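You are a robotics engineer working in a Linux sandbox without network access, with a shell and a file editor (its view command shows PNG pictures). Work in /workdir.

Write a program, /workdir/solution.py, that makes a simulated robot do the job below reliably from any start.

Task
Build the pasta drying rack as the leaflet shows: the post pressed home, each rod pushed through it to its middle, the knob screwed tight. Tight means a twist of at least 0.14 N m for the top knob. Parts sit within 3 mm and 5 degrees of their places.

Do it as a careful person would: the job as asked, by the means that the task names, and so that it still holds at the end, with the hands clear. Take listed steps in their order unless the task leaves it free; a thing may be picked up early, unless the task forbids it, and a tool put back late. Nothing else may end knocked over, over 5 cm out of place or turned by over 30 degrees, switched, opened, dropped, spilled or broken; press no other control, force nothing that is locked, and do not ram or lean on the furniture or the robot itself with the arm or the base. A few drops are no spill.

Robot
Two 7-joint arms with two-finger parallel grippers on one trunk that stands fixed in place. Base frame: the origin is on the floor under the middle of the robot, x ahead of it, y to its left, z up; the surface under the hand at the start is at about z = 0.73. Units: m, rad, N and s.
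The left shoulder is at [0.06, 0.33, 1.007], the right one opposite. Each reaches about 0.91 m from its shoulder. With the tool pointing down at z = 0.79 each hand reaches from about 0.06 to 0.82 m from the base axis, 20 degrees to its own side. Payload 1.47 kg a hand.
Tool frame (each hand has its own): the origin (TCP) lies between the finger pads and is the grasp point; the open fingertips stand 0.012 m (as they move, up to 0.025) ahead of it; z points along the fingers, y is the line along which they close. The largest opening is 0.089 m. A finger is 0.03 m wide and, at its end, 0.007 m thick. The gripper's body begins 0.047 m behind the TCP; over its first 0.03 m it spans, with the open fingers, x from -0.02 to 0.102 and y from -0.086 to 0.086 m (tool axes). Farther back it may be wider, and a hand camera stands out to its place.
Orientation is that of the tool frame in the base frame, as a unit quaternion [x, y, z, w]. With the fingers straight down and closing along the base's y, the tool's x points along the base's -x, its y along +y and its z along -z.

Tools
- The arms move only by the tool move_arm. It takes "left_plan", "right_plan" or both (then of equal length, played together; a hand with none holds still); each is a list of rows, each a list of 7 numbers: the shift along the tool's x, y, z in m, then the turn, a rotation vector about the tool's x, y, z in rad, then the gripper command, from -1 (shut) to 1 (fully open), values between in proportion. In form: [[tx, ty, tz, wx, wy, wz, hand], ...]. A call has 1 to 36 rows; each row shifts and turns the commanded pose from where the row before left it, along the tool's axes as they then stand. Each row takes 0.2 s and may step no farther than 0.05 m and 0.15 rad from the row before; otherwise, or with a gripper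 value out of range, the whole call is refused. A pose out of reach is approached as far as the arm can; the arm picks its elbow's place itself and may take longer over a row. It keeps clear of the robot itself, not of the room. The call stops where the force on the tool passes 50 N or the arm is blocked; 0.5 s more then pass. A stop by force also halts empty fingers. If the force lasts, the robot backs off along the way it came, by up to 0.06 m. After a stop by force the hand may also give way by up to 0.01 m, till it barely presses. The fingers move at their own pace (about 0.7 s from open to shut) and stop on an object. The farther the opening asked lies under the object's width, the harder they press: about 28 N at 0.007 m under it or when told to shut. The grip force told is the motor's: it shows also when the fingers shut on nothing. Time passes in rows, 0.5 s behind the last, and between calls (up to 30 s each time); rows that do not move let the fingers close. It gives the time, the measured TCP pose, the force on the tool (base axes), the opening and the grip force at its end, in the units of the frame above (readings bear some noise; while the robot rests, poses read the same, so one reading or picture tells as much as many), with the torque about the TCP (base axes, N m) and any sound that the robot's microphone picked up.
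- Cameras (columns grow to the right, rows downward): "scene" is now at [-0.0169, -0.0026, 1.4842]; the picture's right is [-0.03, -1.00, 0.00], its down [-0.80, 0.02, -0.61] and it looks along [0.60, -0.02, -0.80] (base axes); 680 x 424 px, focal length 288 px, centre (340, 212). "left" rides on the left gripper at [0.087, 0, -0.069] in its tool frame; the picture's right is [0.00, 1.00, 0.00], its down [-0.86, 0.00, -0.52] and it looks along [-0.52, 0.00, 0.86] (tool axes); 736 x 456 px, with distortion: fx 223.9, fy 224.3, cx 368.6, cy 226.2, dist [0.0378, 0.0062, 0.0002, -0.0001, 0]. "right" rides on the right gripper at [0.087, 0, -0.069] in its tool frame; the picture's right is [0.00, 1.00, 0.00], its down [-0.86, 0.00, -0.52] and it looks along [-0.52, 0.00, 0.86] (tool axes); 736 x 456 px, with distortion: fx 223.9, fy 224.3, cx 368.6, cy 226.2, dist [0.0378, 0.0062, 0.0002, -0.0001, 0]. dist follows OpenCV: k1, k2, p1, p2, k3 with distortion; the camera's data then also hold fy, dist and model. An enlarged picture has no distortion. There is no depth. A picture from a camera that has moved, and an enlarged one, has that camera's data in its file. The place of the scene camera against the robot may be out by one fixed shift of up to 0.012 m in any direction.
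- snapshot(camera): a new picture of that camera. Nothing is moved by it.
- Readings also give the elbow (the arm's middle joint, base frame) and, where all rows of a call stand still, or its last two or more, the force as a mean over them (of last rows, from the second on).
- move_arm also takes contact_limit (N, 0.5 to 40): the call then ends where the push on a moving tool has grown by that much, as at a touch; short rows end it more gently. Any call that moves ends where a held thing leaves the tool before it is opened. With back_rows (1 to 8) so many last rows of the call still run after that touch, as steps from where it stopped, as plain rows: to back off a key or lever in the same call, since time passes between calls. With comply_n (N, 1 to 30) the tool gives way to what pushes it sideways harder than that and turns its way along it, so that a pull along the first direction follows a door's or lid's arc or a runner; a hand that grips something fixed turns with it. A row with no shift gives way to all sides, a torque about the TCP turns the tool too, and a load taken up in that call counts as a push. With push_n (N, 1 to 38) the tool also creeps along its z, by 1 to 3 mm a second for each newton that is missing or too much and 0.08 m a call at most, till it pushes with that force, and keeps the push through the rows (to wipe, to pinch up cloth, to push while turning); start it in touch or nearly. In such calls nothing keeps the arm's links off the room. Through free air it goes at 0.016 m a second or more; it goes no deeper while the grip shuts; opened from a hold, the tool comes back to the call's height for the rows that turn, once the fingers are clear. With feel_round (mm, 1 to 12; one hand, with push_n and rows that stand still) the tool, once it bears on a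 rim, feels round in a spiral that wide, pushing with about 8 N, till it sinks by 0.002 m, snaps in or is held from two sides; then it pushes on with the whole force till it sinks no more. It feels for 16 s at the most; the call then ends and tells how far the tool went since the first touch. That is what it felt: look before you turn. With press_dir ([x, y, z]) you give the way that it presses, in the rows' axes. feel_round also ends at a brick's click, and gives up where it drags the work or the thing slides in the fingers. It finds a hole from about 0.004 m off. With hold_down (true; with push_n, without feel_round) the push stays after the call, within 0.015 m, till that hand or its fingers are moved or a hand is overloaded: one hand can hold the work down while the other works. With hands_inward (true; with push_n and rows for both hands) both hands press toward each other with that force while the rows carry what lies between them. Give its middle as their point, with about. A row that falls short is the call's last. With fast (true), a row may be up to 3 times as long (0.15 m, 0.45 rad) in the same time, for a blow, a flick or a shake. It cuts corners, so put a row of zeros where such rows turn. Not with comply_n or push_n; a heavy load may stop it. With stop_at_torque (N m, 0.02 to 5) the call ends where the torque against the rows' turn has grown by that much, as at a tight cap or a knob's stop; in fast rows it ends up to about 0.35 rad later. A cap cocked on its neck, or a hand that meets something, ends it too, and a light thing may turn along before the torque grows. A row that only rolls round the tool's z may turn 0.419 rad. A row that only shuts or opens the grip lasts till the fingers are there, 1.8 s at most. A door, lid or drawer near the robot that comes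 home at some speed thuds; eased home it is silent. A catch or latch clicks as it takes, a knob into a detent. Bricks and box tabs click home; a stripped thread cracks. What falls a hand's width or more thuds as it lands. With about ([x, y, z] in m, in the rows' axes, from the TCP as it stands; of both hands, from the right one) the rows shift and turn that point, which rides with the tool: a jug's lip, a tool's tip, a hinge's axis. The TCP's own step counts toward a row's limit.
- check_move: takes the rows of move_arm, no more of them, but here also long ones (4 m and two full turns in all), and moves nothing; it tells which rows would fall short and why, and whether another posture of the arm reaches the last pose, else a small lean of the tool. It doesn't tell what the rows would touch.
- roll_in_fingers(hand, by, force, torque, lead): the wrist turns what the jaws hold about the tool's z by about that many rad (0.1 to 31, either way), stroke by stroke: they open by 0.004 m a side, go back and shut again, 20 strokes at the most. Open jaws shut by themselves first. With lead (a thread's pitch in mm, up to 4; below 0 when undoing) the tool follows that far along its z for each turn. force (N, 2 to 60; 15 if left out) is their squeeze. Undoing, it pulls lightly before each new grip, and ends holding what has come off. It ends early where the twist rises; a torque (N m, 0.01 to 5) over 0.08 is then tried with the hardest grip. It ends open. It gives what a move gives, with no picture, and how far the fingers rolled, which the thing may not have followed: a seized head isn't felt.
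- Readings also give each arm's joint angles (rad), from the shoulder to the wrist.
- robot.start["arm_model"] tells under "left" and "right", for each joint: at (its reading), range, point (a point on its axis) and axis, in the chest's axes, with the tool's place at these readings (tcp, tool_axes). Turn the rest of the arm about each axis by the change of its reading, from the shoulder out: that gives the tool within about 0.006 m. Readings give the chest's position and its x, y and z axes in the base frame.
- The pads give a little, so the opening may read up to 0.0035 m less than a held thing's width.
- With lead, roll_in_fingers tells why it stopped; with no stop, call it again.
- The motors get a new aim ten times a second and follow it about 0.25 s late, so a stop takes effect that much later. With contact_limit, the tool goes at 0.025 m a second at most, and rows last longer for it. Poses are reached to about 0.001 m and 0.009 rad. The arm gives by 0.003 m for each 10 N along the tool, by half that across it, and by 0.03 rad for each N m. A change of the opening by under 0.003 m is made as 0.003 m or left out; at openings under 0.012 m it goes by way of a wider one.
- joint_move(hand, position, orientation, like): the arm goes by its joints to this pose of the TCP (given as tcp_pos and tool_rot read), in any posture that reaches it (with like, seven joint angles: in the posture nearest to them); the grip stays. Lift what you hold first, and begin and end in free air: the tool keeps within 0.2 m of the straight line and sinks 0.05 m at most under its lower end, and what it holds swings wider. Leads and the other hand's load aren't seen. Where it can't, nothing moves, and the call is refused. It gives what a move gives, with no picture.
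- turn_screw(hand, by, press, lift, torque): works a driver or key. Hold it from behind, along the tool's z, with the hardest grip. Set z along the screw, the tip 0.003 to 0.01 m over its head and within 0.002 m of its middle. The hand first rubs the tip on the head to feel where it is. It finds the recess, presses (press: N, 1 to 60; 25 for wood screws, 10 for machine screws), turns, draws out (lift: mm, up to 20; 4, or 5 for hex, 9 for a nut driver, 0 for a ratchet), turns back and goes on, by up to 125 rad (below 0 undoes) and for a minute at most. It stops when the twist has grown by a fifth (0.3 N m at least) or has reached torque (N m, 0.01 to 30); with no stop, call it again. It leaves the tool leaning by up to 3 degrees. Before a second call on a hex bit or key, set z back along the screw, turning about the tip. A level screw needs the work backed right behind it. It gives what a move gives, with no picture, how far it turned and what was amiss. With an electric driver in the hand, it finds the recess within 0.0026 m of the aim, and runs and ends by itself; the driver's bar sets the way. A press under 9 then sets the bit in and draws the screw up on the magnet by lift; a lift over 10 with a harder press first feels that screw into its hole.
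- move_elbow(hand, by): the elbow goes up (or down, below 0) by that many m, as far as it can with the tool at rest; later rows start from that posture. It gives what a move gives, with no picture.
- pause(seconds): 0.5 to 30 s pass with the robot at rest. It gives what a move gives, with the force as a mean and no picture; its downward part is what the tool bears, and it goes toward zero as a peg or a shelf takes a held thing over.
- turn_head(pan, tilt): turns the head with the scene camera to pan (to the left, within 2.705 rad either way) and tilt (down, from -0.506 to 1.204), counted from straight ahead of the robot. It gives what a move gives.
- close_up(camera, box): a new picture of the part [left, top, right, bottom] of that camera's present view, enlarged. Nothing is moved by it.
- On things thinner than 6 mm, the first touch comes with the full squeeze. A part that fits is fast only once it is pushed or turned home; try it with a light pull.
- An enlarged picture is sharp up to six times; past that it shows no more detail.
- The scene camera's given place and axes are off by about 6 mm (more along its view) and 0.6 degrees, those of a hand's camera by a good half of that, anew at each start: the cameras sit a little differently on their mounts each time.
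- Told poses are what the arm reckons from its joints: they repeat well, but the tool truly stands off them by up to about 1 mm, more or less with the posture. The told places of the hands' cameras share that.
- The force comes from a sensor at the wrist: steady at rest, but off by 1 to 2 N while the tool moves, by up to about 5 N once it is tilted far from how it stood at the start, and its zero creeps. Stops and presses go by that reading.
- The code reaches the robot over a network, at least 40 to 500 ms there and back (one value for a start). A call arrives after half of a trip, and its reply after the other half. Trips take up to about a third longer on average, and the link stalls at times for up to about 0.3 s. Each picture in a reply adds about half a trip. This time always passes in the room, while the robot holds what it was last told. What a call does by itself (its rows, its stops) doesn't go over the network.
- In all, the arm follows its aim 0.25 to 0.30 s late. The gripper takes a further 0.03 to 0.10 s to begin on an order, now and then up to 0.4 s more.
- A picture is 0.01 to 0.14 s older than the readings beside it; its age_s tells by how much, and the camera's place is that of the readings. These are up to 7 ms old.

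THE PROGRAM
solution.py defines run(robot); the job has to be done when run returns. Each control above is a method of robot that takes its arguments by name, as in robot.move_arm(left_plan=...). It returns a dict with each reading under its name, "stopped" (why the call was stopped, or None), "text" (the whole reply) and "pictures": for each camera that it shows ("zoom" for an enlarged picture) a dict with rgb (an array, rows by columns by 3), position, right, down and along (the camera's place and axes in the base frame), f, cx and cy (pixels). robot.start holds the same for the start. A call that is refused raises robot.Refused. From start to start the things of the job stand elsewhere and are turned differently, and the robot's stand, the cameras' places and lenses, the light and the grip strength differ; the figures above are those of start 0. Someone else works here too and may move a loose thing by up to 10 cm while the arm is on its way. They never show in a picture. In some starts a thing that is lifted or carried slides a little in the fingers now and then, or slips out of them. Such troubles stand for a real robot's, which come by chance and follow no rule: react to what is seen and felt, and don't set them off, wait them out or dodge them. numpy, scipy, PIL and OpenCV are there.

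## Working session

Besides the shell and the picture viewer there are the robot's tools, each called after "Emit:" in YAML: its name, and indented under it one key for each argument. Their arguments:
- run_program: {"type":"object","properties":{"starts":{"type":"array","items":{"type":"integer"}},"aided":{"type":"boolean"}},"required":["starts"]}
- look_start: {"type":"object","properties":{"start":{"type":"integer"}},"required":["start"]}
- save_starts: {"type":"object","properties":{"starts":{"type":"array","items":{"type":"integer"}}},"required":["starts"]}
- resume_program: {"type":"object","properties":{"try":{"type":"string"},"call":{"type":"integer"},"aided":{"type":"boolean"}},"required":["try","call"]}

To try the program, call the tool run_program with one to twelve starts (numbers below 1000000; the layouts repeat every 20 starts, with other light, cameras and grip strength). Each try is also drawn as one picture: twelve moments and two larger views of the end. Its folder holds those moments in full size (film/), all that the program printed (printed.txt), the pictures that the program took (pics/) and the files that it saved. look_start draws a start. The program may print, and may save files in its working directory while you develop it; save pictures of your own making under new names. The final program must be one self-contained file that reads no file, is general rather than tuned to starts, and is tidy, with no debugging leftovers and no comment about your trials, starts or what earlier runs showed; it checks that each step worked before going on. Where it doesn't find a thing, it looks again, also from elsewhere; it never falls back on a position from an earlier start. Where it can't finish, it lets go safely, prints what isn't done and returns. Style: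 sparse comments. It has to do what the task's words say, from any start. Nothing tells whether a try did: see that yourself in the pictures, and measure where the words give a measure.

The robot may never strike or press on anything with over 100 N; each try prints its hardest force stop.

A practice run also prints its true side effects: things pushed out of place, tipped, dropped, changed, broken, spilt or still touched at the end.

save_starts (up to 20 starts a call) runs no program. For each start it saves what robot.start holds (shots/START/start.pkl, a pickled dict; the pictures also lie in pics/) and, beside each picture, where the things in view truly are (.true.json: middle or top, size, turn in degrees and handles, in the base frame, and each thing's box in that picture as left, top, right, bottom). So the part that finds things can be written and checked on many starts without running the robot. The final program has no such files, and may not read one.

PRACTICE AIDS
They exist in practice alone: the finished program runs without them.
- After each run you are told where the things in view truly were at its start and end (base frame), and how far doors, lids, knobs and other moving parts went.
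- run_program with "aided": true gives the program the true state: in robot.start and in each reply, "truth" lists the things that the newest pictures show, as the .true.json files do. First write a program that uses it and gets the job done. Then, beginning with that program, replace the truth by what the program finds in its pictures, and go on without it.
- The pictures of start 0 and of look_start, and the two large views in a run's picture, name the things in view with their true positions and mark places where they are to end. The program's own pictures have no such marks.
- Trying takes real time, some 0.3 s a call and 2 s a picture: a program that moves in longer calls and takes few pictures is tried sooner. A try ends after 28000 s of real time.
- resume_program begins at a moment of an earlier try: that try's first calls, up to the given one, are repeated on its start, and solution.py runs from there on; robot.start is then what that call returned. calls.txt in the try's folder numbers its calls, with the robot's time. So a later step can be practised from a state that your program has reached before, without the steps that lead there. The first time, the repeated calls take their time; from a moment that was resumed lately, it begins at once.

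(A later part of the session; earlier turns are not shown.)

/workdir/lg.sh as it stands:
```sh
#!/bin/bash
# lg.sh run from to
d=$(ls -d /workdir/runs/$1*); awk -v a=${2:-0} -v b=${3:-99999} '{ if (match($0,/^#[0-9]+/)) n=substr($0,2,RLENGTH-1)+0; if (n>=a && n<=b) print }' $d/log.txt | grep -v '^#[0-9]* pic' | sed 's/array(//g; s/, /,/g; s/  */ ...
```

```bash
cd /workdir && grep -n '== step 9' runs/021_start19/log.txt; ./lg.sh 021_start19 352 378 300 | sed 's/ ey=[-0-9.]*//; s/ T=\[[^]]*\]//'
```

```text
478:== step 9 rod 6 after call 357 cpu 36 wall 1126
#352 t=664.1 L n=1 p=[0.5153,0.1202,0.9682] F=[0.56,1.18,-1.06] op=0.0116/28.0 q=[2.4,-0.1,-2.0,2.0,0.1,1.0,2.1] 
#353 t=665.9 L n=5 contact_limit=3 p=[0.5163,0.1173,0.9682] F=[0.41,1.2,-0.92] op=0.0116/28.3 q=[2.4,-0.1,-2.0,2.0,0.1,1.0,2.1] 
#354 t=667.2 L n=1 p=[0.5162,0.1174,0.9683] F=[0.42,1.21,-0.98] op=0.0284/0.1 q=[2.4,-0.1,-2.0,2.0,0.1,1.0,2.1] 
#355 t=669.6 L n=8 p=[0.5036,0.1858,1.0488] F=[0.7,1.4,-1.1] op=0.0284/0.0 q=[2.4,0.2,-2.3,2.0,0.4,1.3,1.8] 
 rod offset 4 [-0.01 -0.08 -0.5 0.2 -0.06 -0. ] at [ 0.5391 -0.0064 0.9604] rack [538.78 -5.87 729.8 0.05 0.01 100.66] true [0.54,-0.005,0.96]
 d041 offset [[0.88,0.93,0.87,0.86],[0.89,0.84,0.85,0.68]]
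== step 9 rod 6 after call 357 cpu 36 wall 1126
#358 t=672.6 R n=1 p=[0.5395,-0.0056,1.0482] F=[-0.55,-0.07,0.73] op=0.0481/0.0 q=[0.9,0.4,-0.4,1.3,0.1,1.4,2.0] 
#359 t=674.7 R n=6 p=[0.5389,-0.0055,1.0478] F=[-0.44,-0.25,0.39] op=0.0481/0.0 q=[0.8,0.4,-0.3,1.3,0.1,1.4,1.6] 
 trim [-0.48 -0.14 -0. 0.06 0.1 -0. ]
#360 t=676.4 R n=1 p=[0.5391,-0.0055,1.0479] F=[-0.33,0.3,0.54] op=0.036/27.7 q=[0.8,0.4,-0.3,1.3,0.1,1.4,1.6] 
#361 t=679.0 R n=9 p=[0.5389,-0.0054,1.048] F=[-1.1,-0.5,3.3] op=0.0357/27.5 q=[0.9,0.4,-0.4,1.3,0.1,1.4,2.0] 
#362 t=682.6 L n=14 p=[0.5157,0.2895,0.9463] F=[0.5,1.2,-0.6] op=0.0191/0.0 q=[2.6,0.3,-2.5,2.4,0.2,0.6,-0.1] 
 examine rod ([590.42,323.67,753.34, 69.24, 69.28, 69.33]),[0.5904,0.3237,0.7533]))
#365 t=686.3 L n=5 p=[0.5831,0.3234,0.8377] F=[0.1,1.4,-1.0] op=0.0191/0.1 q=[2.6,-0.6,-2.5,1.8,-0.3,1.2,0.2] 
#367 t=690.2 L n=4 contact_limit=6 p=[0.5701,0.3225,0.7762] F=[0.7,1.0,-0.9] op=0.0191/0.0 q=[2.6,-0.6,-2.5,1.8,-0.4,1.0,0.3] 
#368 t=691.7 L n=1 p=[0.5699,0.3227,0.7762] F=[0.63,1.41,-0.88] op=0.0151/0.0 q=[2.6,-0.6,-2.5,1.8,-0.4,1.0,0.3] 
#369 t=692.9 L n=2 contact_limit=6 p=[0.5687,0.3226,0.7703] F=[0.6,1.4,-1.0] op=0.0151/0.0 q=[2.6,-0.7,-2.5,1.8,-0.4,1.0,0.3] 
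#370 t=694.1 L n=1 p=[0.5687,0.3231,0.7705] F=[0.57,2.08,-0.89] op=0.0116/28.0 q=[2.6,-0.7,-2.5,1.8,-0.4,1.0,0.3] 
 held [ 24.39 -0.4 11.82 -77.74 77.78 -63.42]
 d042 take [[0.96],[0.91]]
#371 t=700.2 L n=26 p=[0.5265,0.1722,1.0071] F=[-0.8,-0.1,17.7] op=0.0116/27.5 q=[2.4,0.0,-2.2,2.0,0.2,1.1,1.8] 
#372 t=701.2 L n=1 p=[0.5249,0.174,1.0024] F=[-0.5,-0.9,27.5] op=0.0116/28.3 q=[2.4,0.0,-2.2,2.0,0.2,1.1,1.8] 
#373 t=702.2 L n=1 p=[0.5251,0.1749,1.0023] F=[-0.6,-1.2,36.5] op=0.0116/27.9 q=[2.4,0.0,-2.2,2.0,0.2,1.1,1.8] 
#374 t=703.5 pause L n=0 seconds=0.5 p=[0.5251,0.1749,1.0023] F=[-0.5,-1.14,36.47] op=0.0116/28.1 q=[2.4,0.0,-2.2,2.0,0.2,1.1,1.8] 
#374 t=703.5 pause R n=0 seconds=0.5 p=[0.5384,-0.0055,1.0481] F=[0.0,0.46,3.39] op=0.0357/27.7 q=[0.9,0.4,-0.4,1.3,0.1,1.4,2.0] 
#375 t=705.6 L n=6 p=[0.5215,0.1781,1.0301] F=[0.8,1.3,-1.1] op=0.0116/27.7 q=[2.4,0.0,-2.2,1.9,0.3,1.2,1.8] 
#376 t=707.0 L n=3 p=[0.5249,0.175,1.052] F=[0.7,1.4,-1.1] op=0.0116/27.6 q=[2.3,0.1,-2.1,1.9,0.2,1.3,1.8] 
#377 t=712.0 L n=27 p=[0.568,0.323,0.9924] F=[0.6,1.5,0.8] op=0.0116/28.1 q=[2.4,-0.4,-2.2,1.6,-0.3,1.5,0.3] ['stops so far: 1,the hardest at 50 N','stopped in row 21 (left hand): the force on the tool passed its limit at 50 N (the readings are from after the stop); the c
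#378 t=713.2 pause L n=0 seconds=0.5 p=[0.568,0.3231,0.9924] F=[0.54,1.4,0.7] op=0.0116/27.6 q=[2.4,-0.4,-2.2,1.6,-0.3,1.5,0.3] ['stops so far: 1,the hardest at 50 N']
#378 t=713.2 pause R n=0 seconds=0.5 p=[0.5387,-0.0054,1.0481] F=[-0.83,-0.36,0.82] op=0.0357/27.8 q=[0.9,0.4,-0.4,1.3,0.1,1.4,2.0] ['stops so far: 1,the hardest at 50 N']
```

View /workdir/runs/021_start19/film.png

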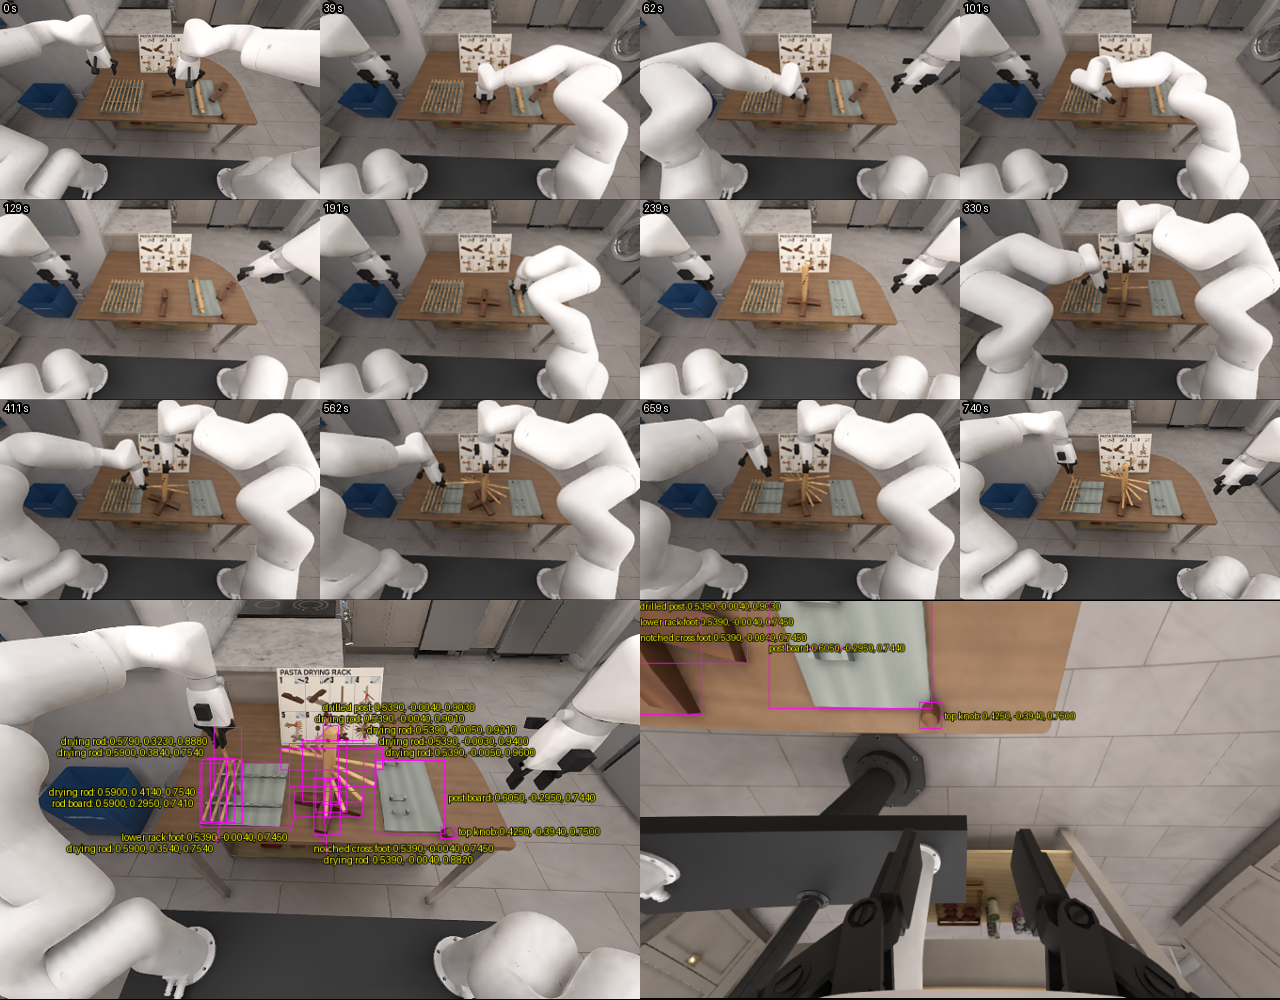

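```bash
cd /workdir && ls && wc -l dev/*.py && cat dev/build.sh
```

```text
dev
dev_old1
dev_old2
lg.sh
m.png
mont.py
pics
runs
shots
solution.py
start0
   27 dev/col.py
   35 dev/dbg0.py
   80 dev/dbg1.py
   17 dev/draw.py
   16 dev/g1.py
   22 dev/g2.py
   40 dev/g3.py
   40 dev/g4.py
   51 dev/kin.py
   50 dev/lib0.py
   76 dev/p1_base.py
   14 dev/p1_geo.py
  144 dev/p2_search.py
  147 dev/p2_shapes.py
  208 dev/p2_vision.py
  119 dev/p3_arm.py
   43 dev/p4_eyes.py
  700 dev/p5_job.py
   13 dev/qs.py
   20 dev/t1.py
   30 dev/t2.py
   22 dev/t3.py
   23 dev/x1.py
   12 dev/x2.py
 1949 total
#!/bin/bash
cd /workdir/dev
if [ "$1" = final ]; then cat p1_base.py p1_geo.py p2_vision.py p2_shapes.py p2_search.py p3_arm.py p4_eyes.py p5_job.py > ../solution.py
else cat p1_base.py p1_geo.py p2_vision.py p2_shapes.py p2_search.py p3_arm.py p4_eyes.py p5_job.py dbg0.py draw.py dbg1.py $2 > ../solution.py; fi
python3 -c "import ast;ast.parse(open('/workdir/solution.py').read())" && (python3 -m pyflakes ../solution.py 2>/dev/null | head)
```

```bash
cd /workdir && cat dev/p1_base.py dev/p1_geo.py dev/p3_arm.py
```

```text
"""Builds the pasta drying rack: feet, post, nine rods, knob."""
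from contextlib import suppress

import cv2
import numpy as np
from numpy.linalg import inv, norm
from scipy.spatial.transform import Rotation

PI = np.pi
EX, EY, EZ = np.eye(3)
MM = 0.001
DEG = PI / 180
FULL_OPENING = 0.089


class Trouble(Exception):
    """A step didn't work out."""


def unit(v):
    v = np.asarray(v, float)
    return v / np.maximum(norm(v, axis=-1, keepdims=True), 1e-12)


def rot(w):
    return Rotation.from_rotvec(np.asarray(w, float)).as_matrix()


def rotvec(R):
    return Rotation.from_matrix(R).as_rotvec()


def pose(p=(0, 0, 0), R=None):
    T = np.eye(4)
    T[:3, 3] = p
    if R is not None:
        T[:3, :3] = R
    return T


def spin(w):
    return pose(R=rot(w))


def carry(T, X):
    return np.asarray(X, float) @ T[:3, :3].T + T[:3, 3]


def wrap(a, period=2 * PI):
    return (a + period / 2) % period - period / 2


def heading(v):
    return np.arctan2(v[1], v[0])


def toward(a):
    return np.stack([np.cos(a), np.sin(a), 0 * np.asarray(a)], -1)


def down(azimuth, lean=0.0):
    """Fingers down with the camera toward azimuth; lean tips the wrist to the camera's side."""
    return rot(EZ * azimuth) @ rot(EY * lean) @ np.diag([1.0, -1.0, -1.0])


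def between(a, b):
    """The least rotation vector that takes direction a to b."""
    axis = np.cross(a, b)
    return unit(axis) * np.arctan2(norm(axis), np.dot(a, b))


def camera_pose(pic):
    axes = np.column_stack([pic["right"], pic["down"], pic["along"]])
    return pose(pic["position"], Rotation.from_matrix(axes).as_matrix())


# The kit's dimensions; FOOT, NOTCH, MORTISE and TENON are half-widths, then the height.
FOOT = (0.12, 0.023, 0.03)
FOOT_END, FOOT_FLAT, NOTCH, BEVEL = 0.018, 0.06, 0.0237, 0.002
MORTISE = (0.0126, 0.0076)
TENON, TENON_BEVEL = (0.012, 0.007, 0.0268), 0.0025
POST_RADIUS, POST_HEIGHT, STUD_HEIGHT = 0.018, 0.3, 0.013
HOLE_RADIUS = 0.0063
HOLES = [(0.1225 + 0.01954 * k, (100 + 20 * k) * DEG) for k in range(9)]
PLAIN_HOLES = HOLES[:7] + HOLES[8:]
ROD_RADIUS, ROD_HALF = 0.006, 0.15
KNOB_RADIUS, KNOB_HEIGHT = 0.017, 0.03
KNOB_PITCH = 1.0  # mm a turn


class Arm:
    """One arm: keeps the commanded pose and turns goals into rows."""

    def __init__(self, robot, side):
        self.robot, self.side = robot, side
        model = robot.start["arm_model"][side]
        self.shoulder = np.add(model["point"][0], robot.start["chest position"])
        self.roll_sign = np.sign(np.dot(model["axis"][6], model["tool_axes"][2]))
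        self.heard = []
        self.read(robot.start)
        self.aim = self.tcp.copy()
        self.width = FULL_OPENING
        self.source = None

    def read(self, reply):
        self.reply = reply
        get = lambda name: reply[f"{self.side}_{name}"]
        self.tcp = pose(get("tcp_pos"), Rotation.from_quat(get("tool_rot")).as_matrix())
        self.force = np.array(reply.get(f"{self.side}_mean force", get("contact_force")))
        self.torque = np.array(get("wrist_torque"))
        self.opening = get("opening")
        self.joints = np.array(get("joint angles"))
        self.heard += [line for line in reply["text"].splitlines() if line.startswith("heard")]

    def outward(self, p):
        return heading(np.asarray(p) - self.shoulder)

    def row(self, shift=(0, 0, 0), turn=(0, 0, 0)):
        hand = np.clip(2 * self.width / FULL_OPENING - 1, -1, 1)
        return [float(v) for v in (*shift, *turn, hand)]

    def path(self, A, B, step, turn):
        """Poses from A to B; the wrist rolls the way that keeps it off its limit."""
        swing = between(A[:3, 2], B[:3, 2])
        roll = heading((rot(swing) @ A[:3, :3]).T @ B[:3, 0])
        if abs(roll) > 1.2:
            sweep = wrap(self.outward(B[:3, 3]) - self.outward(self.tcp[:3, 3]))
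            done = heading((rot(between(self.tcp[:3, 2], A[:3, 2])) @ self.tcp[:3, :3]).T @ A[:3, 0])
            wrist = self.joints[6] * self.roll_sign + done + sweep
            roll = min(roll + np.array([0, 2 * PI, -2 * PI]), key=lambda r: abs(wrist + r) + 0.1 * abs(r))
        shift = B[:3, 3] - A[:3, 3]
        n = int(max(1, np.ceil(norm(shift) / step), np.ceil(np.hypot(norm(swing), roll) / turn)))
        return [pose(A[:3, 3] + shift * s, rot(swing * s) @ A[:3, :3] @ rot(EZ * roll * s))
                for s in np.arange(1, n + 1) / n]

    def play(self, poses, rest=0, **options):
        """Runs through poses; gives why it stopped, or None."""
        poses = list(poses) + [poses[-1]] * rest
        for first in range(0, len(poses), 36):
            rows = []
            for T in poses[first:first + 36]:
                step = inv(self.aim) @ T
                rows.append(self.row(step[:3, 3], rotvec(step[:3, :3])))
                self.aim = T
            self.read(self.robot.move_arm(**{f"{self.side}_plan": rows}, **options))
            if self.reply["stopped"]:
                self.aim = self.tcp.copy()
                return self.reply["stopped"]
        return None

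    def move(self, *goals, step=0.04, turn=0.14, **options):
        poses, A = [], self.aim
        for B in goals:
            poses += self.path(A, B, step, turn)
            A = B
        return self.play(poses, **options)

    def miss(self, T):
        D = inv(T) @ self.tcp
        return norm(D[:3, 3]), norm(rotvec(D[:3, :3]))

    def go(self, *goals, **options):
        """A move through free air that has to arrive."""
        stopped = self.move(*goals, **options)
        for _ in range(2):
            far, off = self.miss(goals[-1])
            if stopped or (far < 2 * MM and off < 0.015):
                break
            self.aim = self.tcp.copy()
            stopped = self.move(goals[-1], **options)
        far, off = self.miss(goals[-1])
        if far > 5 * MM or off > 0.04:
            self.aim = self.tcp.copy()
            raise Trouble(f"the {self.side} hand fell short by {far:.3f} m ({stopped or 'out of reach'})")

    def trim(self, goal, step=0.01):
        """A short move that ends as near to goal as the arm can."""
        self.go(goal, step=step, rest=2)
        for _ in range(2):
            far, off = self.miss(goal)
            if far < 0.8 * MM and off < 0.008:
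                break
            D = inv(goal) @ self.tcp
            self.aim = goal @ pose(0.6 * D[:3, 3], rot(0.6 * rotvec(D[:3, :3])))
            self.move(goal, rest=2)

    def take_posture(self, joints):
        """Swings the elbow, with the tool staying where it is."""
        with suppress(self.robot.Refused):
            self.read(self.robot.joint_move(hand=self.side, like=[float(q) for q in joints], position=self.tcp[:3, 3].tolist(),
                                            orientation=Rotation.from_matrix(self.tcp[:3, :3]).as_quat().tolist()))
        self.aim = self.tcp.copy()

    def roll(self, by, torque):
        """Turns the knob between the fingers. Gives whether the twist rose to the torque."""
        self.read(self.robot.roll_in_fingers(hand=self.side, by=by, torque=torque, lead=float(np.sign(by)) * KNOB_PITCH))
        self.aim, self.width = self.tcp.copy(), self.opening
        return "torque" in (self.reply["stopped"] or "")

    def grip(self, width):
        self.width = width
        self.play([self.aim])
        return self.opening

    def rest(self, seconds=0.5):
        self.read(self.robot.pause(seconds=seconds))
        return self.force
```

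```bash
cd /workdir && sed -n 1,360p dev/p5_job.py
```

```text
NAMES = {LOWER: "lower foot", CROSS: "cross foot", POST: "post", ROD: "rod", KNOB: "knob"}
GOOD_MATCH = 0.6
ELBOW_OUT = [0.86, -0.78, -0.84, 2.18, -0.56, 1.55, 0.2]
ENTRY = 95 * DEG  # the side from which the rods go in
DROOP = 1.4 * DEG  # of a half-inserted rod, from the play in its hole
STEEP, FLAT = 0.2, 0.7  # how far the hand leans out from the rack at a rod
KNOB_HOLD = down(ENTRY - PI + 0.9)
TIGHT = 0.22  # N m, with a margin over what the task asks


def levelled(T):
    return pose(T[:3, 3], rot(between(T[:3, 2], EZ)) @ T[:3, :3])


def backed(T, distance):
    """The tool pose T, drawn back along the fingers."""
    return T @ pose(-EZ * distance)


def raised(T, height):
    return pose(EZ * height) @ T


def lengthwise(p, axis, up):
    """A rod's frame at p: z along axis, y as near to up as can be."""
    side = unit(np.cross(up, axis))
    return pose(p, np.column_stack([side, np.cross(axis, side), axis]))


def rod_hold(along, depth, lean=STEEP):
    """The tool's pose in a rod's frame, with the hand's camera toward z."""
    R = LYING.T @ down(0, lean)
    return pose(along * EZ - depth * R[:, 2], R)


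def hanging(offset):
    """A loose rod's pose in its hole, with its middle this far out."""
    return spin(EX * DROOP * (offset > POST_RADIUS)) @ pose(EZ * offset)


class Bench:
    """Finding, taking and measuring parts round the rack."""

    def __init__(self, robot):
        self.robot = robot
        self.left, self.right = Arm(robot, "left"), Arm(robot, "right")
        self.left.heard = self.right.heard
        self.table = 0.73
        self.rack = self.post = self.knob = self.last_rod = None
        self.built, self.rods = [], {}
        self.eyes = Eyes(robot, {"left": self.left, "right": self.right}, self.rods)

    @property
    def parts(self):
        return [*self.built, *self.rods.values()]

    def from_rack(self, p):
        return (np.asarray(p) - self.rack.T[:3, 3]) * [1, 1, 0]

    def route(self, arm, goal, height):
        """A way to goal that crosses at least this high over the table, and over the rack if that is in the way."""
        if self.post and norm(self.from_rack(np.linspace(arm.aim[:3, 3], goal[:3, 3], 30)), axis=1).min() < 0.17:
            height = max(height, 0.4)
        z = self.table + height
        return [raised(T, z - T[2, 3]) for T in (arm.aim, goal) if T[2, 3] < z - 0.005] + [goal]

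    def wound_up(self, arm):
        """Whether the shoulder nears the end of its range while there is room to turn it over."""
        return not self.post and abs(arm.joints[1]) < 1.4 and abs(arm.joints[0]) > (2.4 if arm.source is None else 3.0)

    def travel(self, arm, goal, height=0.14, **options):
        try:
            arm.go(*self.route(arm, goal, height), **options)
        except Trouble:
            if not self.wound_up(arm):
                raise
        if self.wound_up(arm):
            arm.move(raised(arm.aim, max(self.table + 0.24 - arm.aim[2, 3], 0)))
            arm.take_posture([wrap(arm.joints[0] + PI), -arm.joints[1], wrap(arm.joints[2] + PI), *arm.joints[3:]])
            arm.go(*self.route(arm, goal, height), **options)

    def parking(self, arm):
        return pose(arm.shoulder * [1, 1, 0] + [0.33, 0.12 * np.sign(arm.shoulder[1]), self.table + 0.32], down(0))

    def park(self, *arms):
        for arm in arms:
            if arm.miss(self.parking(arm))[0] > 0.01:
                arm.go(*self.route(arm, self.parking(arm), 0.3))
            if norm(arm.joints - ELBOW_OUT) > 0.3:
                arm.take_posture(ELBOW_OUT)

    def table_view(self):
        area = [(x, y, self.table) for x in (0.25, 0.85) for y in (-0.7, 0.7)]
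        return self.eyes.view("scene", np.array(area))

    def bare_spots(self, radius, own=None):
        """Places on the table and how much bare wood lies round each, the part own aside."""
        view = self.table_view()
        wood, dark, pale = (overhead(view, name, self.table) for name in ("wood", "dark", "pale"))
        bare, cells = wood - dark - pale > 0.4, at_height(self.table)
        if own:
            local = np.abs(carry(inv(own.T), cells) - own.shape.box.mean(0))[..., :2]
            bare |= np.all(local < np.ptp(own.shape.box, axis=0)[:2] / 2 + 0.04, axis=2) & (wood > 0.3)
        room = cv2.distanceTransform(cv2.medianBlur(bare.astype(np.uint8), 5), cv2.DIST_L2, 5) * CELL
        return cells.reshape(-1, 3), np.minimum(room.ravel(), radius)

    def sightings(self, arm, shape):
        """Rough poses of loose parts of a shape: by the head first, then by the hand from several places."""
        if shape is ROD and self.last_rod is not None:
            yield self.last_rod
        self.park(arm)
        found = guesses(self.table_view(), shape, self.table, known=self.parts)
        if shape is ROD:
            found.sort(key=lambda T: norm(self.from_rack(T[:3, 3])))
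        if shape in (LOWER, CROSS):
            found.sort(key=lambda T: -self.likeness([self.eyes.view("scene", corners(shape, T), 0.04)], shape, T))
        yield from found[:4]
        side = np.sign(arm.shoulder[1])
        for x, y in ((0.4, 0.36), (0.5, 0.5), (0.28, 0.25)):
            self.travel(arm, pose((x, y * side, self.table + 0.38), down(0, -0.45)), 0.38)
            yield from guesses(self.eyes.view(arm.side), shape, self.table, known=self.parts)[:3]

    def likeness(self, views, shape, T):
        """How much more the foot at T looks like this one than like the other."""
        other = CROSS if shape is LOWER else LOWER
        return fit_lying(views, shape, T, 15 * MM)[1] - fit_lying(views, other, T, 15 * MM)[1]

    def examine(self, arm, shape, T, grasp):
        """Looks at a sighting from above. Gives the part's pose and the view, or None."""
        distance = 0.19 + np.ptp(shape.box, axis=0).max() / 3
        for _ in range(3):
            centre, hand = middle(shape, T), grasp(T)
            lean = -hand[:3, 2] @ toward(heading(hand[:3, 0])) if shape is KNOB else -0.3
            self.travel(arm, self.eyes.stand(arm, centre, heading(hand[:3, 0]), lean, distance), rest=1)
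            near = guesses(self.eyes.view(arm.side, corners(shape, T), 0.12), shape, self.table, centre, self.parts)
            for T in sorted(near, key=lambda T: norm(middle(shape, T) - centre))[:3]:
                view = self.eyes.view(arm.side, corners(shape, T), 0.025)
                T, share = fit_lying([view], shape, T)
                if share > GOOD_MATCH and (shape not in (LOWER, CROSS) or self.likeness([view], shape, T) > 0):
                    break
            else:
                return None
            if norm(middle(shape, T) - centre) < 0.045:
                return T, view
        return None

    def pick(self, arm, shape, grasp, width, opening=FULL_OPENING):
        """Finds a loose part and takes it by grasp(pose). Gives its pose in the hand."""
        arm.width = opening
        for T in self.sightings(arm, shape):
            for _ in range(3):
                seen = self.examine(arm, shape, T, grasp)
                if not seen:
                    break
                T = seen[0]
                held = self.take(arm, shape, *seen, grasp, width)
                if held is not None:
                    return held
        raise Trouble(f"no {NAMES[shape]} could be picked up")

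    def take(self, arm, shape, T, first_view, grasp, width):
        """Closes in on a part and grips it. Gives its pose in the hand, or None if it has moved or was missed."""
        self.travel(arm, backed(grasp(T), 0.07), 0.07, rest=1)
        body = Body(shape, Frame(T, 0.003, 0.02))
        view = self.eyes.view(arm.side, corners(shape, T))
        fit([(first_view, [body]), (view, [body])], 3 * MM)
        if match(view, body) < GOOD_MATCH:
            return None
        goal, opening = grasp(body.T), arm.width
        stopped = arm.move(backed(goal, 0.05), backed(goal, 0.006 * (shape is ROD)), step=0.02, contact_limit=6)
        if shape is ROD and arm.miss(goal)[0] < 0.009:
            arm.grip(width + 0.0035)  # the fingers are thicker above their tips and must pass the next rod
            stopped = arm.move(goal, step=0.003, contact_limit=6)
        if (stopped and arm.miss(goal)[0] > 3 * MM) or abs(arm.grip(0) - width + 0.0015) > 0.004:
            self.let_go(arm, opening)
            return None
        arm.source = goal
        return inv(arm.tcp) @ body.T

    def in_hand(self, arm, shape, held):
        """Measures how a held part sits in the fingers."""
        view = self.eyes.view(arm.side, corners(shape, arm.tcp @ held), 0.02)
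        body = Body(shape, view.frames[0], Frame(held, [0.006, 0.002, 0.006], 0.05))
        fit([(view, [body])], 8 * MM)
        if arm.opening < 0.005 or match(view, body) < GOOD_MATCH:
            raise Trouble(f"the {NAMES[shape]} has slipped")
        return body.frames[1].T

    def let_go(self, arm, opening=FULL_OPENING):
        arm.grip(opening)
        arm.source = None
        arm.move(backed(arm.aim, 0.06))

    def put_down(self, arm, goal):
        """Sets the held part on the table with the tool at goal."""
        self.travel(arm, raised(goal, 0.04), max(arm.aim[2, 3] - self.table, 0.2), step=0.025, turn=0.1)
        arm.move(raised(goal, -0.012), step=0.004, contact_limit=4)
        self.let_go(arm, arm.opening + 0.008)

    def measure(self, views, extra=(), reach=4 * MM):
        """Fits the rack, and the extra bodies with it. Gives how well the feet match in the best view."""
        self.rack.T = levelled(raised(self.rack.T, self.table - self.rack.T[2, 3]))
        self.rack.restart([0.003, 0.003, 0.001], [0.002, 0.002, 0.03])
        self.eyes.mount["scene"].restart(0.001, 0.001)
        fit([(view, self.built + list(extra)) for view in views], reach)
        self.eyes.mount["scene"].restart()
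        self.rack.restart()
        return max(match(view, foot, [*self.built, *extra]) for view in views for foot in self.built[:2])

    def sight(self, arm, shape, held, views):
        """Measures the rack and a held part together. Gives the part's pose in the hand."""
        for doubt in (1, 3):
            part = Body(shape, Frame(arm.tcp, 0.003 * doubt, 0.03 * doubt), Frame(held))
            feet = self.measure(views, [part], 4 * MM * doubt)
            slide = slide_to_ends(views, part.T, 0.03) if shape is ROD else 0
            if abs(slide) > 4 * MM:
                part.frames[1].T = held @ pose(EZ * slide)
                feet = self.measure(views, [part])
            if min(feet, max(match(view, part, self.built) for view in views)) > GOOD_MATCH:
                return inv(arm.tcp) @ part.T
        raise Trouble(f"the {NAMES[shape]} has slipped" if feet > GOOD_MATCH else "the rack is not where it was")

    def rack_points(self):
        top = 0.36 if self.post else 0.04
        return carry(self.rack.T, [(x, y, z) for x in (-0.12, 0.12) for y in (-0.12, 0.12) for z in (0, top)])

    def find_rack(self):
        """Looks for the rack afresh, in case it has been shifted."""
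        before, wide = self.rack.T.copy(), self.table_view()
        starts = [before]
        for T in guesses(wide, LOWER, self.table, before[:3, 3]):
            turn = wrap(heading(T[:3, 0]) - heading(before[:3, 0]), PI / min(len(self.built), 2))
            starts.append(pose([*T[:2, 3], self.table], rot(EZ * turn) @ before[:3, :3]))
        for start in starts:
            self.rack.T = start
            view = self.eyes.view("scene", self.rack_points(), 0.03)
            self.rack.restart([0.01, 0.01, 0], [0, 0, 0.08])
            fit([(view, self.built)], 12 * MM)
            if self.measure([view]) > GOOD_MATCH:
                return
        self.rack.T = before
        raise Trouble("the rack can't be made out")

    def from_side(self, target, points):
        """A view by the left hand from beside the target."""
        arm, azimuth = self.left, 1.7
        R = down(azimuth - PI / 2) @ rot(-EX * 0.45)
        arm.width = 0.01
        goal = pose(target + 0.19 * toward(azimuth) + 0.14 * EZ - R @ self.eyes.mount[arm.side].T[:3, 3], R)
        if arm.miss(goal)[0] > 0.01:
            self.travel(arm, goal, goal[2, 3] - self.table, rest=2)
        return self.eyes.view(arm.side, points)

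    def free(self, arm):
        """Lays back what the hand carries, or lets go of what it holds in the rack."""
        arm.rest()
        arm.aim = arm.tcp.copy()
        if arm.source is not None and arm.opening > 0.005:
            arm.go(raised(arm.aim, 0.05), step=0.01)
            self.put_down(arm, arm.source)
        elif arm.miss(self.parking(arm))[0] > 0.01:
            self.let_go(arm, min(arm.opening + 0.02, FULL_OPENING))
        arm.source = None

    def recover(self):
        for arm in (self.left, self.right):
            self.free(arm)
            self.park(arm)


class Job(Bench):
    """The leaflet's steps."""

    def foot_grasp(self, arm, T, wish=None):
        """A top grasp beside the notch, with the camera over the notch."""
        yaw = heading(T[:3, 0])

        def cost(azimuth):
            turns = [wrap(azimuth - arm.outward(T[:3, 3]))]
            if wish is not None:
                turns.append(turns[0] + wrap(wish - azimuth, PI))
            return max(np.abs(turns))

        flip = min((0, PI), key=lambda flip: cost(yaw + flip))
        return T @ spin(EZ * flip) @ pose((-0.045, 0, 0.027), down(0))

    def set_lower_foot(self):
        """Lays the lower foot where both hands reach it and the rods will have room."""
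        self.park(self.left, self.right)
        T = next(self.sightings(self.right, LOWER), None)
        if T is None:
            raise Trouble("no lower foot was found")
        cells, room = self.bare_spots(0.17, Body(LOWER, Frame(T)))
        reach = np.maximum(*(norm((cells - arm.shoulder)[:, :2], axis=1) for arm in (self.left, self.right)))
        strain = 0.7 * np.maximum(reach - 0.58, 0) + 3 * np.maximum(norm((cells - self.right.shoulder)[:, :2], axis=1) - 0.6, 0)
        spot = cells[np.argmax(room - strain - 0.15 * norm(cells - T[:3, 3], axis=1))]
        yaw = ENTRY - HOLES[0][1]
        arm = self.left if T[1, 3] > 0 else self.right
        held = self.pick(arm, LOWER, lambda T: self.foot_grasp(arm, T, yaw), 2 * FOOT[1])
        now = heading((arm.tcp @ held)[:3, 0])
        goal = pose(spot, rot(EZ * (now + wrap(yaw - now, PI))))
        self.travel(arm, raised(goal, 0.05) @ inv(held), 0.08, step=0.025, rest=1)
        held = self.in_hand(arm, LOWER, held)
        arm.move(raised(goal, 0.012) @ inv(held), step=0.02)
        arm.move(raised(goal, -0.008) @ inv(held), step=0.003, contact_limit=4)
        T = levelled(arm.tcp @ held)
        self.let_go(arm)
        self.calibrate(T)

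    def calibrate(self, T):
        """Works out how the cameras sit on their mounts, from views of the lower foot."""
        foot = Body(LOWER, Frame(T, 0.008, [0.001, 0.001, 0.04]))
        views = []
        for arm, other in ((self.left, self.right), (self.right, self.left)):
            self.park(other)
            for turn, lean, distance in ((1.6, 0.15, 0.19), (1.6, -0.55, 0.25), (0, -0.2, 0.2), (-1.6, -0.55, 0.25), (-1.6, 0.15, 0.19)):
                with suppress(Trouble):
                    self.travel(arm, self.eyes.stand(arm, T[:3, 3], arm.outward(T[:3, 3]) + turn, lean, distance), 0.08, rest=1)
                views.append(self.eyes.view(arm.side, corners(LOWER, T), 0.02))
        self.park(self.right)
        views.append(self.eyes.view("scene", corners(LOWER, T), 0.03))
        for name, mount in self.eyes.mount.items():
            mount.restart(*((0.01, 0.012) if name == "scene" else (0.005, 0.008)))
        fit([(view, [foot]) for view in views], 15 * MM)
        failed = min(match(view, foot) for view in views) < GOOD_MATCH
        for mount in self.eyes.mount.values():
            mount.T = mount.prior if failed else mount.T
            mount.restart()
        if failed:
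            raise Trouble("the lower foot moved while it was looked at")
        self.rack = foot.frames[0].restart()
        self.table = self.rack.T[2, 3]
        self.built = [foot]

    def mate(self, arm, home, depth):
        """Lowers the held part from depth above home into its seat and presses it."""
        arm.trim(raised(home, depth + 0.003), 0.003)
        arm.move(raised(home, -0.002), step=0.002, contact_limit=5)
        press = [float(v) for v in arm.aim[:3, :3].T @ -EZ]
        if arm.tcp[2, 3] - home[2, 3] > depth - 0.003:
            arm.play([arm.aim] * 3, push_n=15, feel_round=3, press_dir=press)
        arm.play([arm.aim] * 10, push_n=25, press_dir=press)
        arm.aim = arm.tcp.copy()
        if arm.tcp[2, 3] - home[2, 3] > depth / 2:
            raise Trouble("the part did not go into its seat")

    def set_cross_foot(self):
        arm = self.right
        held = self.pick(arm, CROSS, lambda T: self.foot_grasp(arm, T), 2 * FOOT[1])
        outward = toward(arm.outward(self.rack.T[:3, 3]))
        seat = max((spin(EZ * PI / 2), spin(EZ * -PI / 2)), key=lambda S: (self.rack.T @ S @ inv(held))[:3, 0] @ outward)
        self.travel(arm, raised(self.rack.T @ seat, 0.05) @ inv(held), 0.115, step=0.025, rest=1)
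        held = self.in_hand(arm, CROSS, held)
        for height in (0.036, 0.019):
            arm.trim(raised(self.rack.T @ seat, height) @ inv(held))
            held = self.sight(arm, CROSS, held, [self.eyes.view(name, self.rack_points()) for name in (arm.side, "scene")])
        self.mate(arm, self.rack.T @ seat @ inv(held), 0.015)
        self.let_go(arm)
        self.built.append(Body(CROSS, self.rack, Frame(seat, [0.0004, 0.0004, 0], [0, 0, 0.015])))
```

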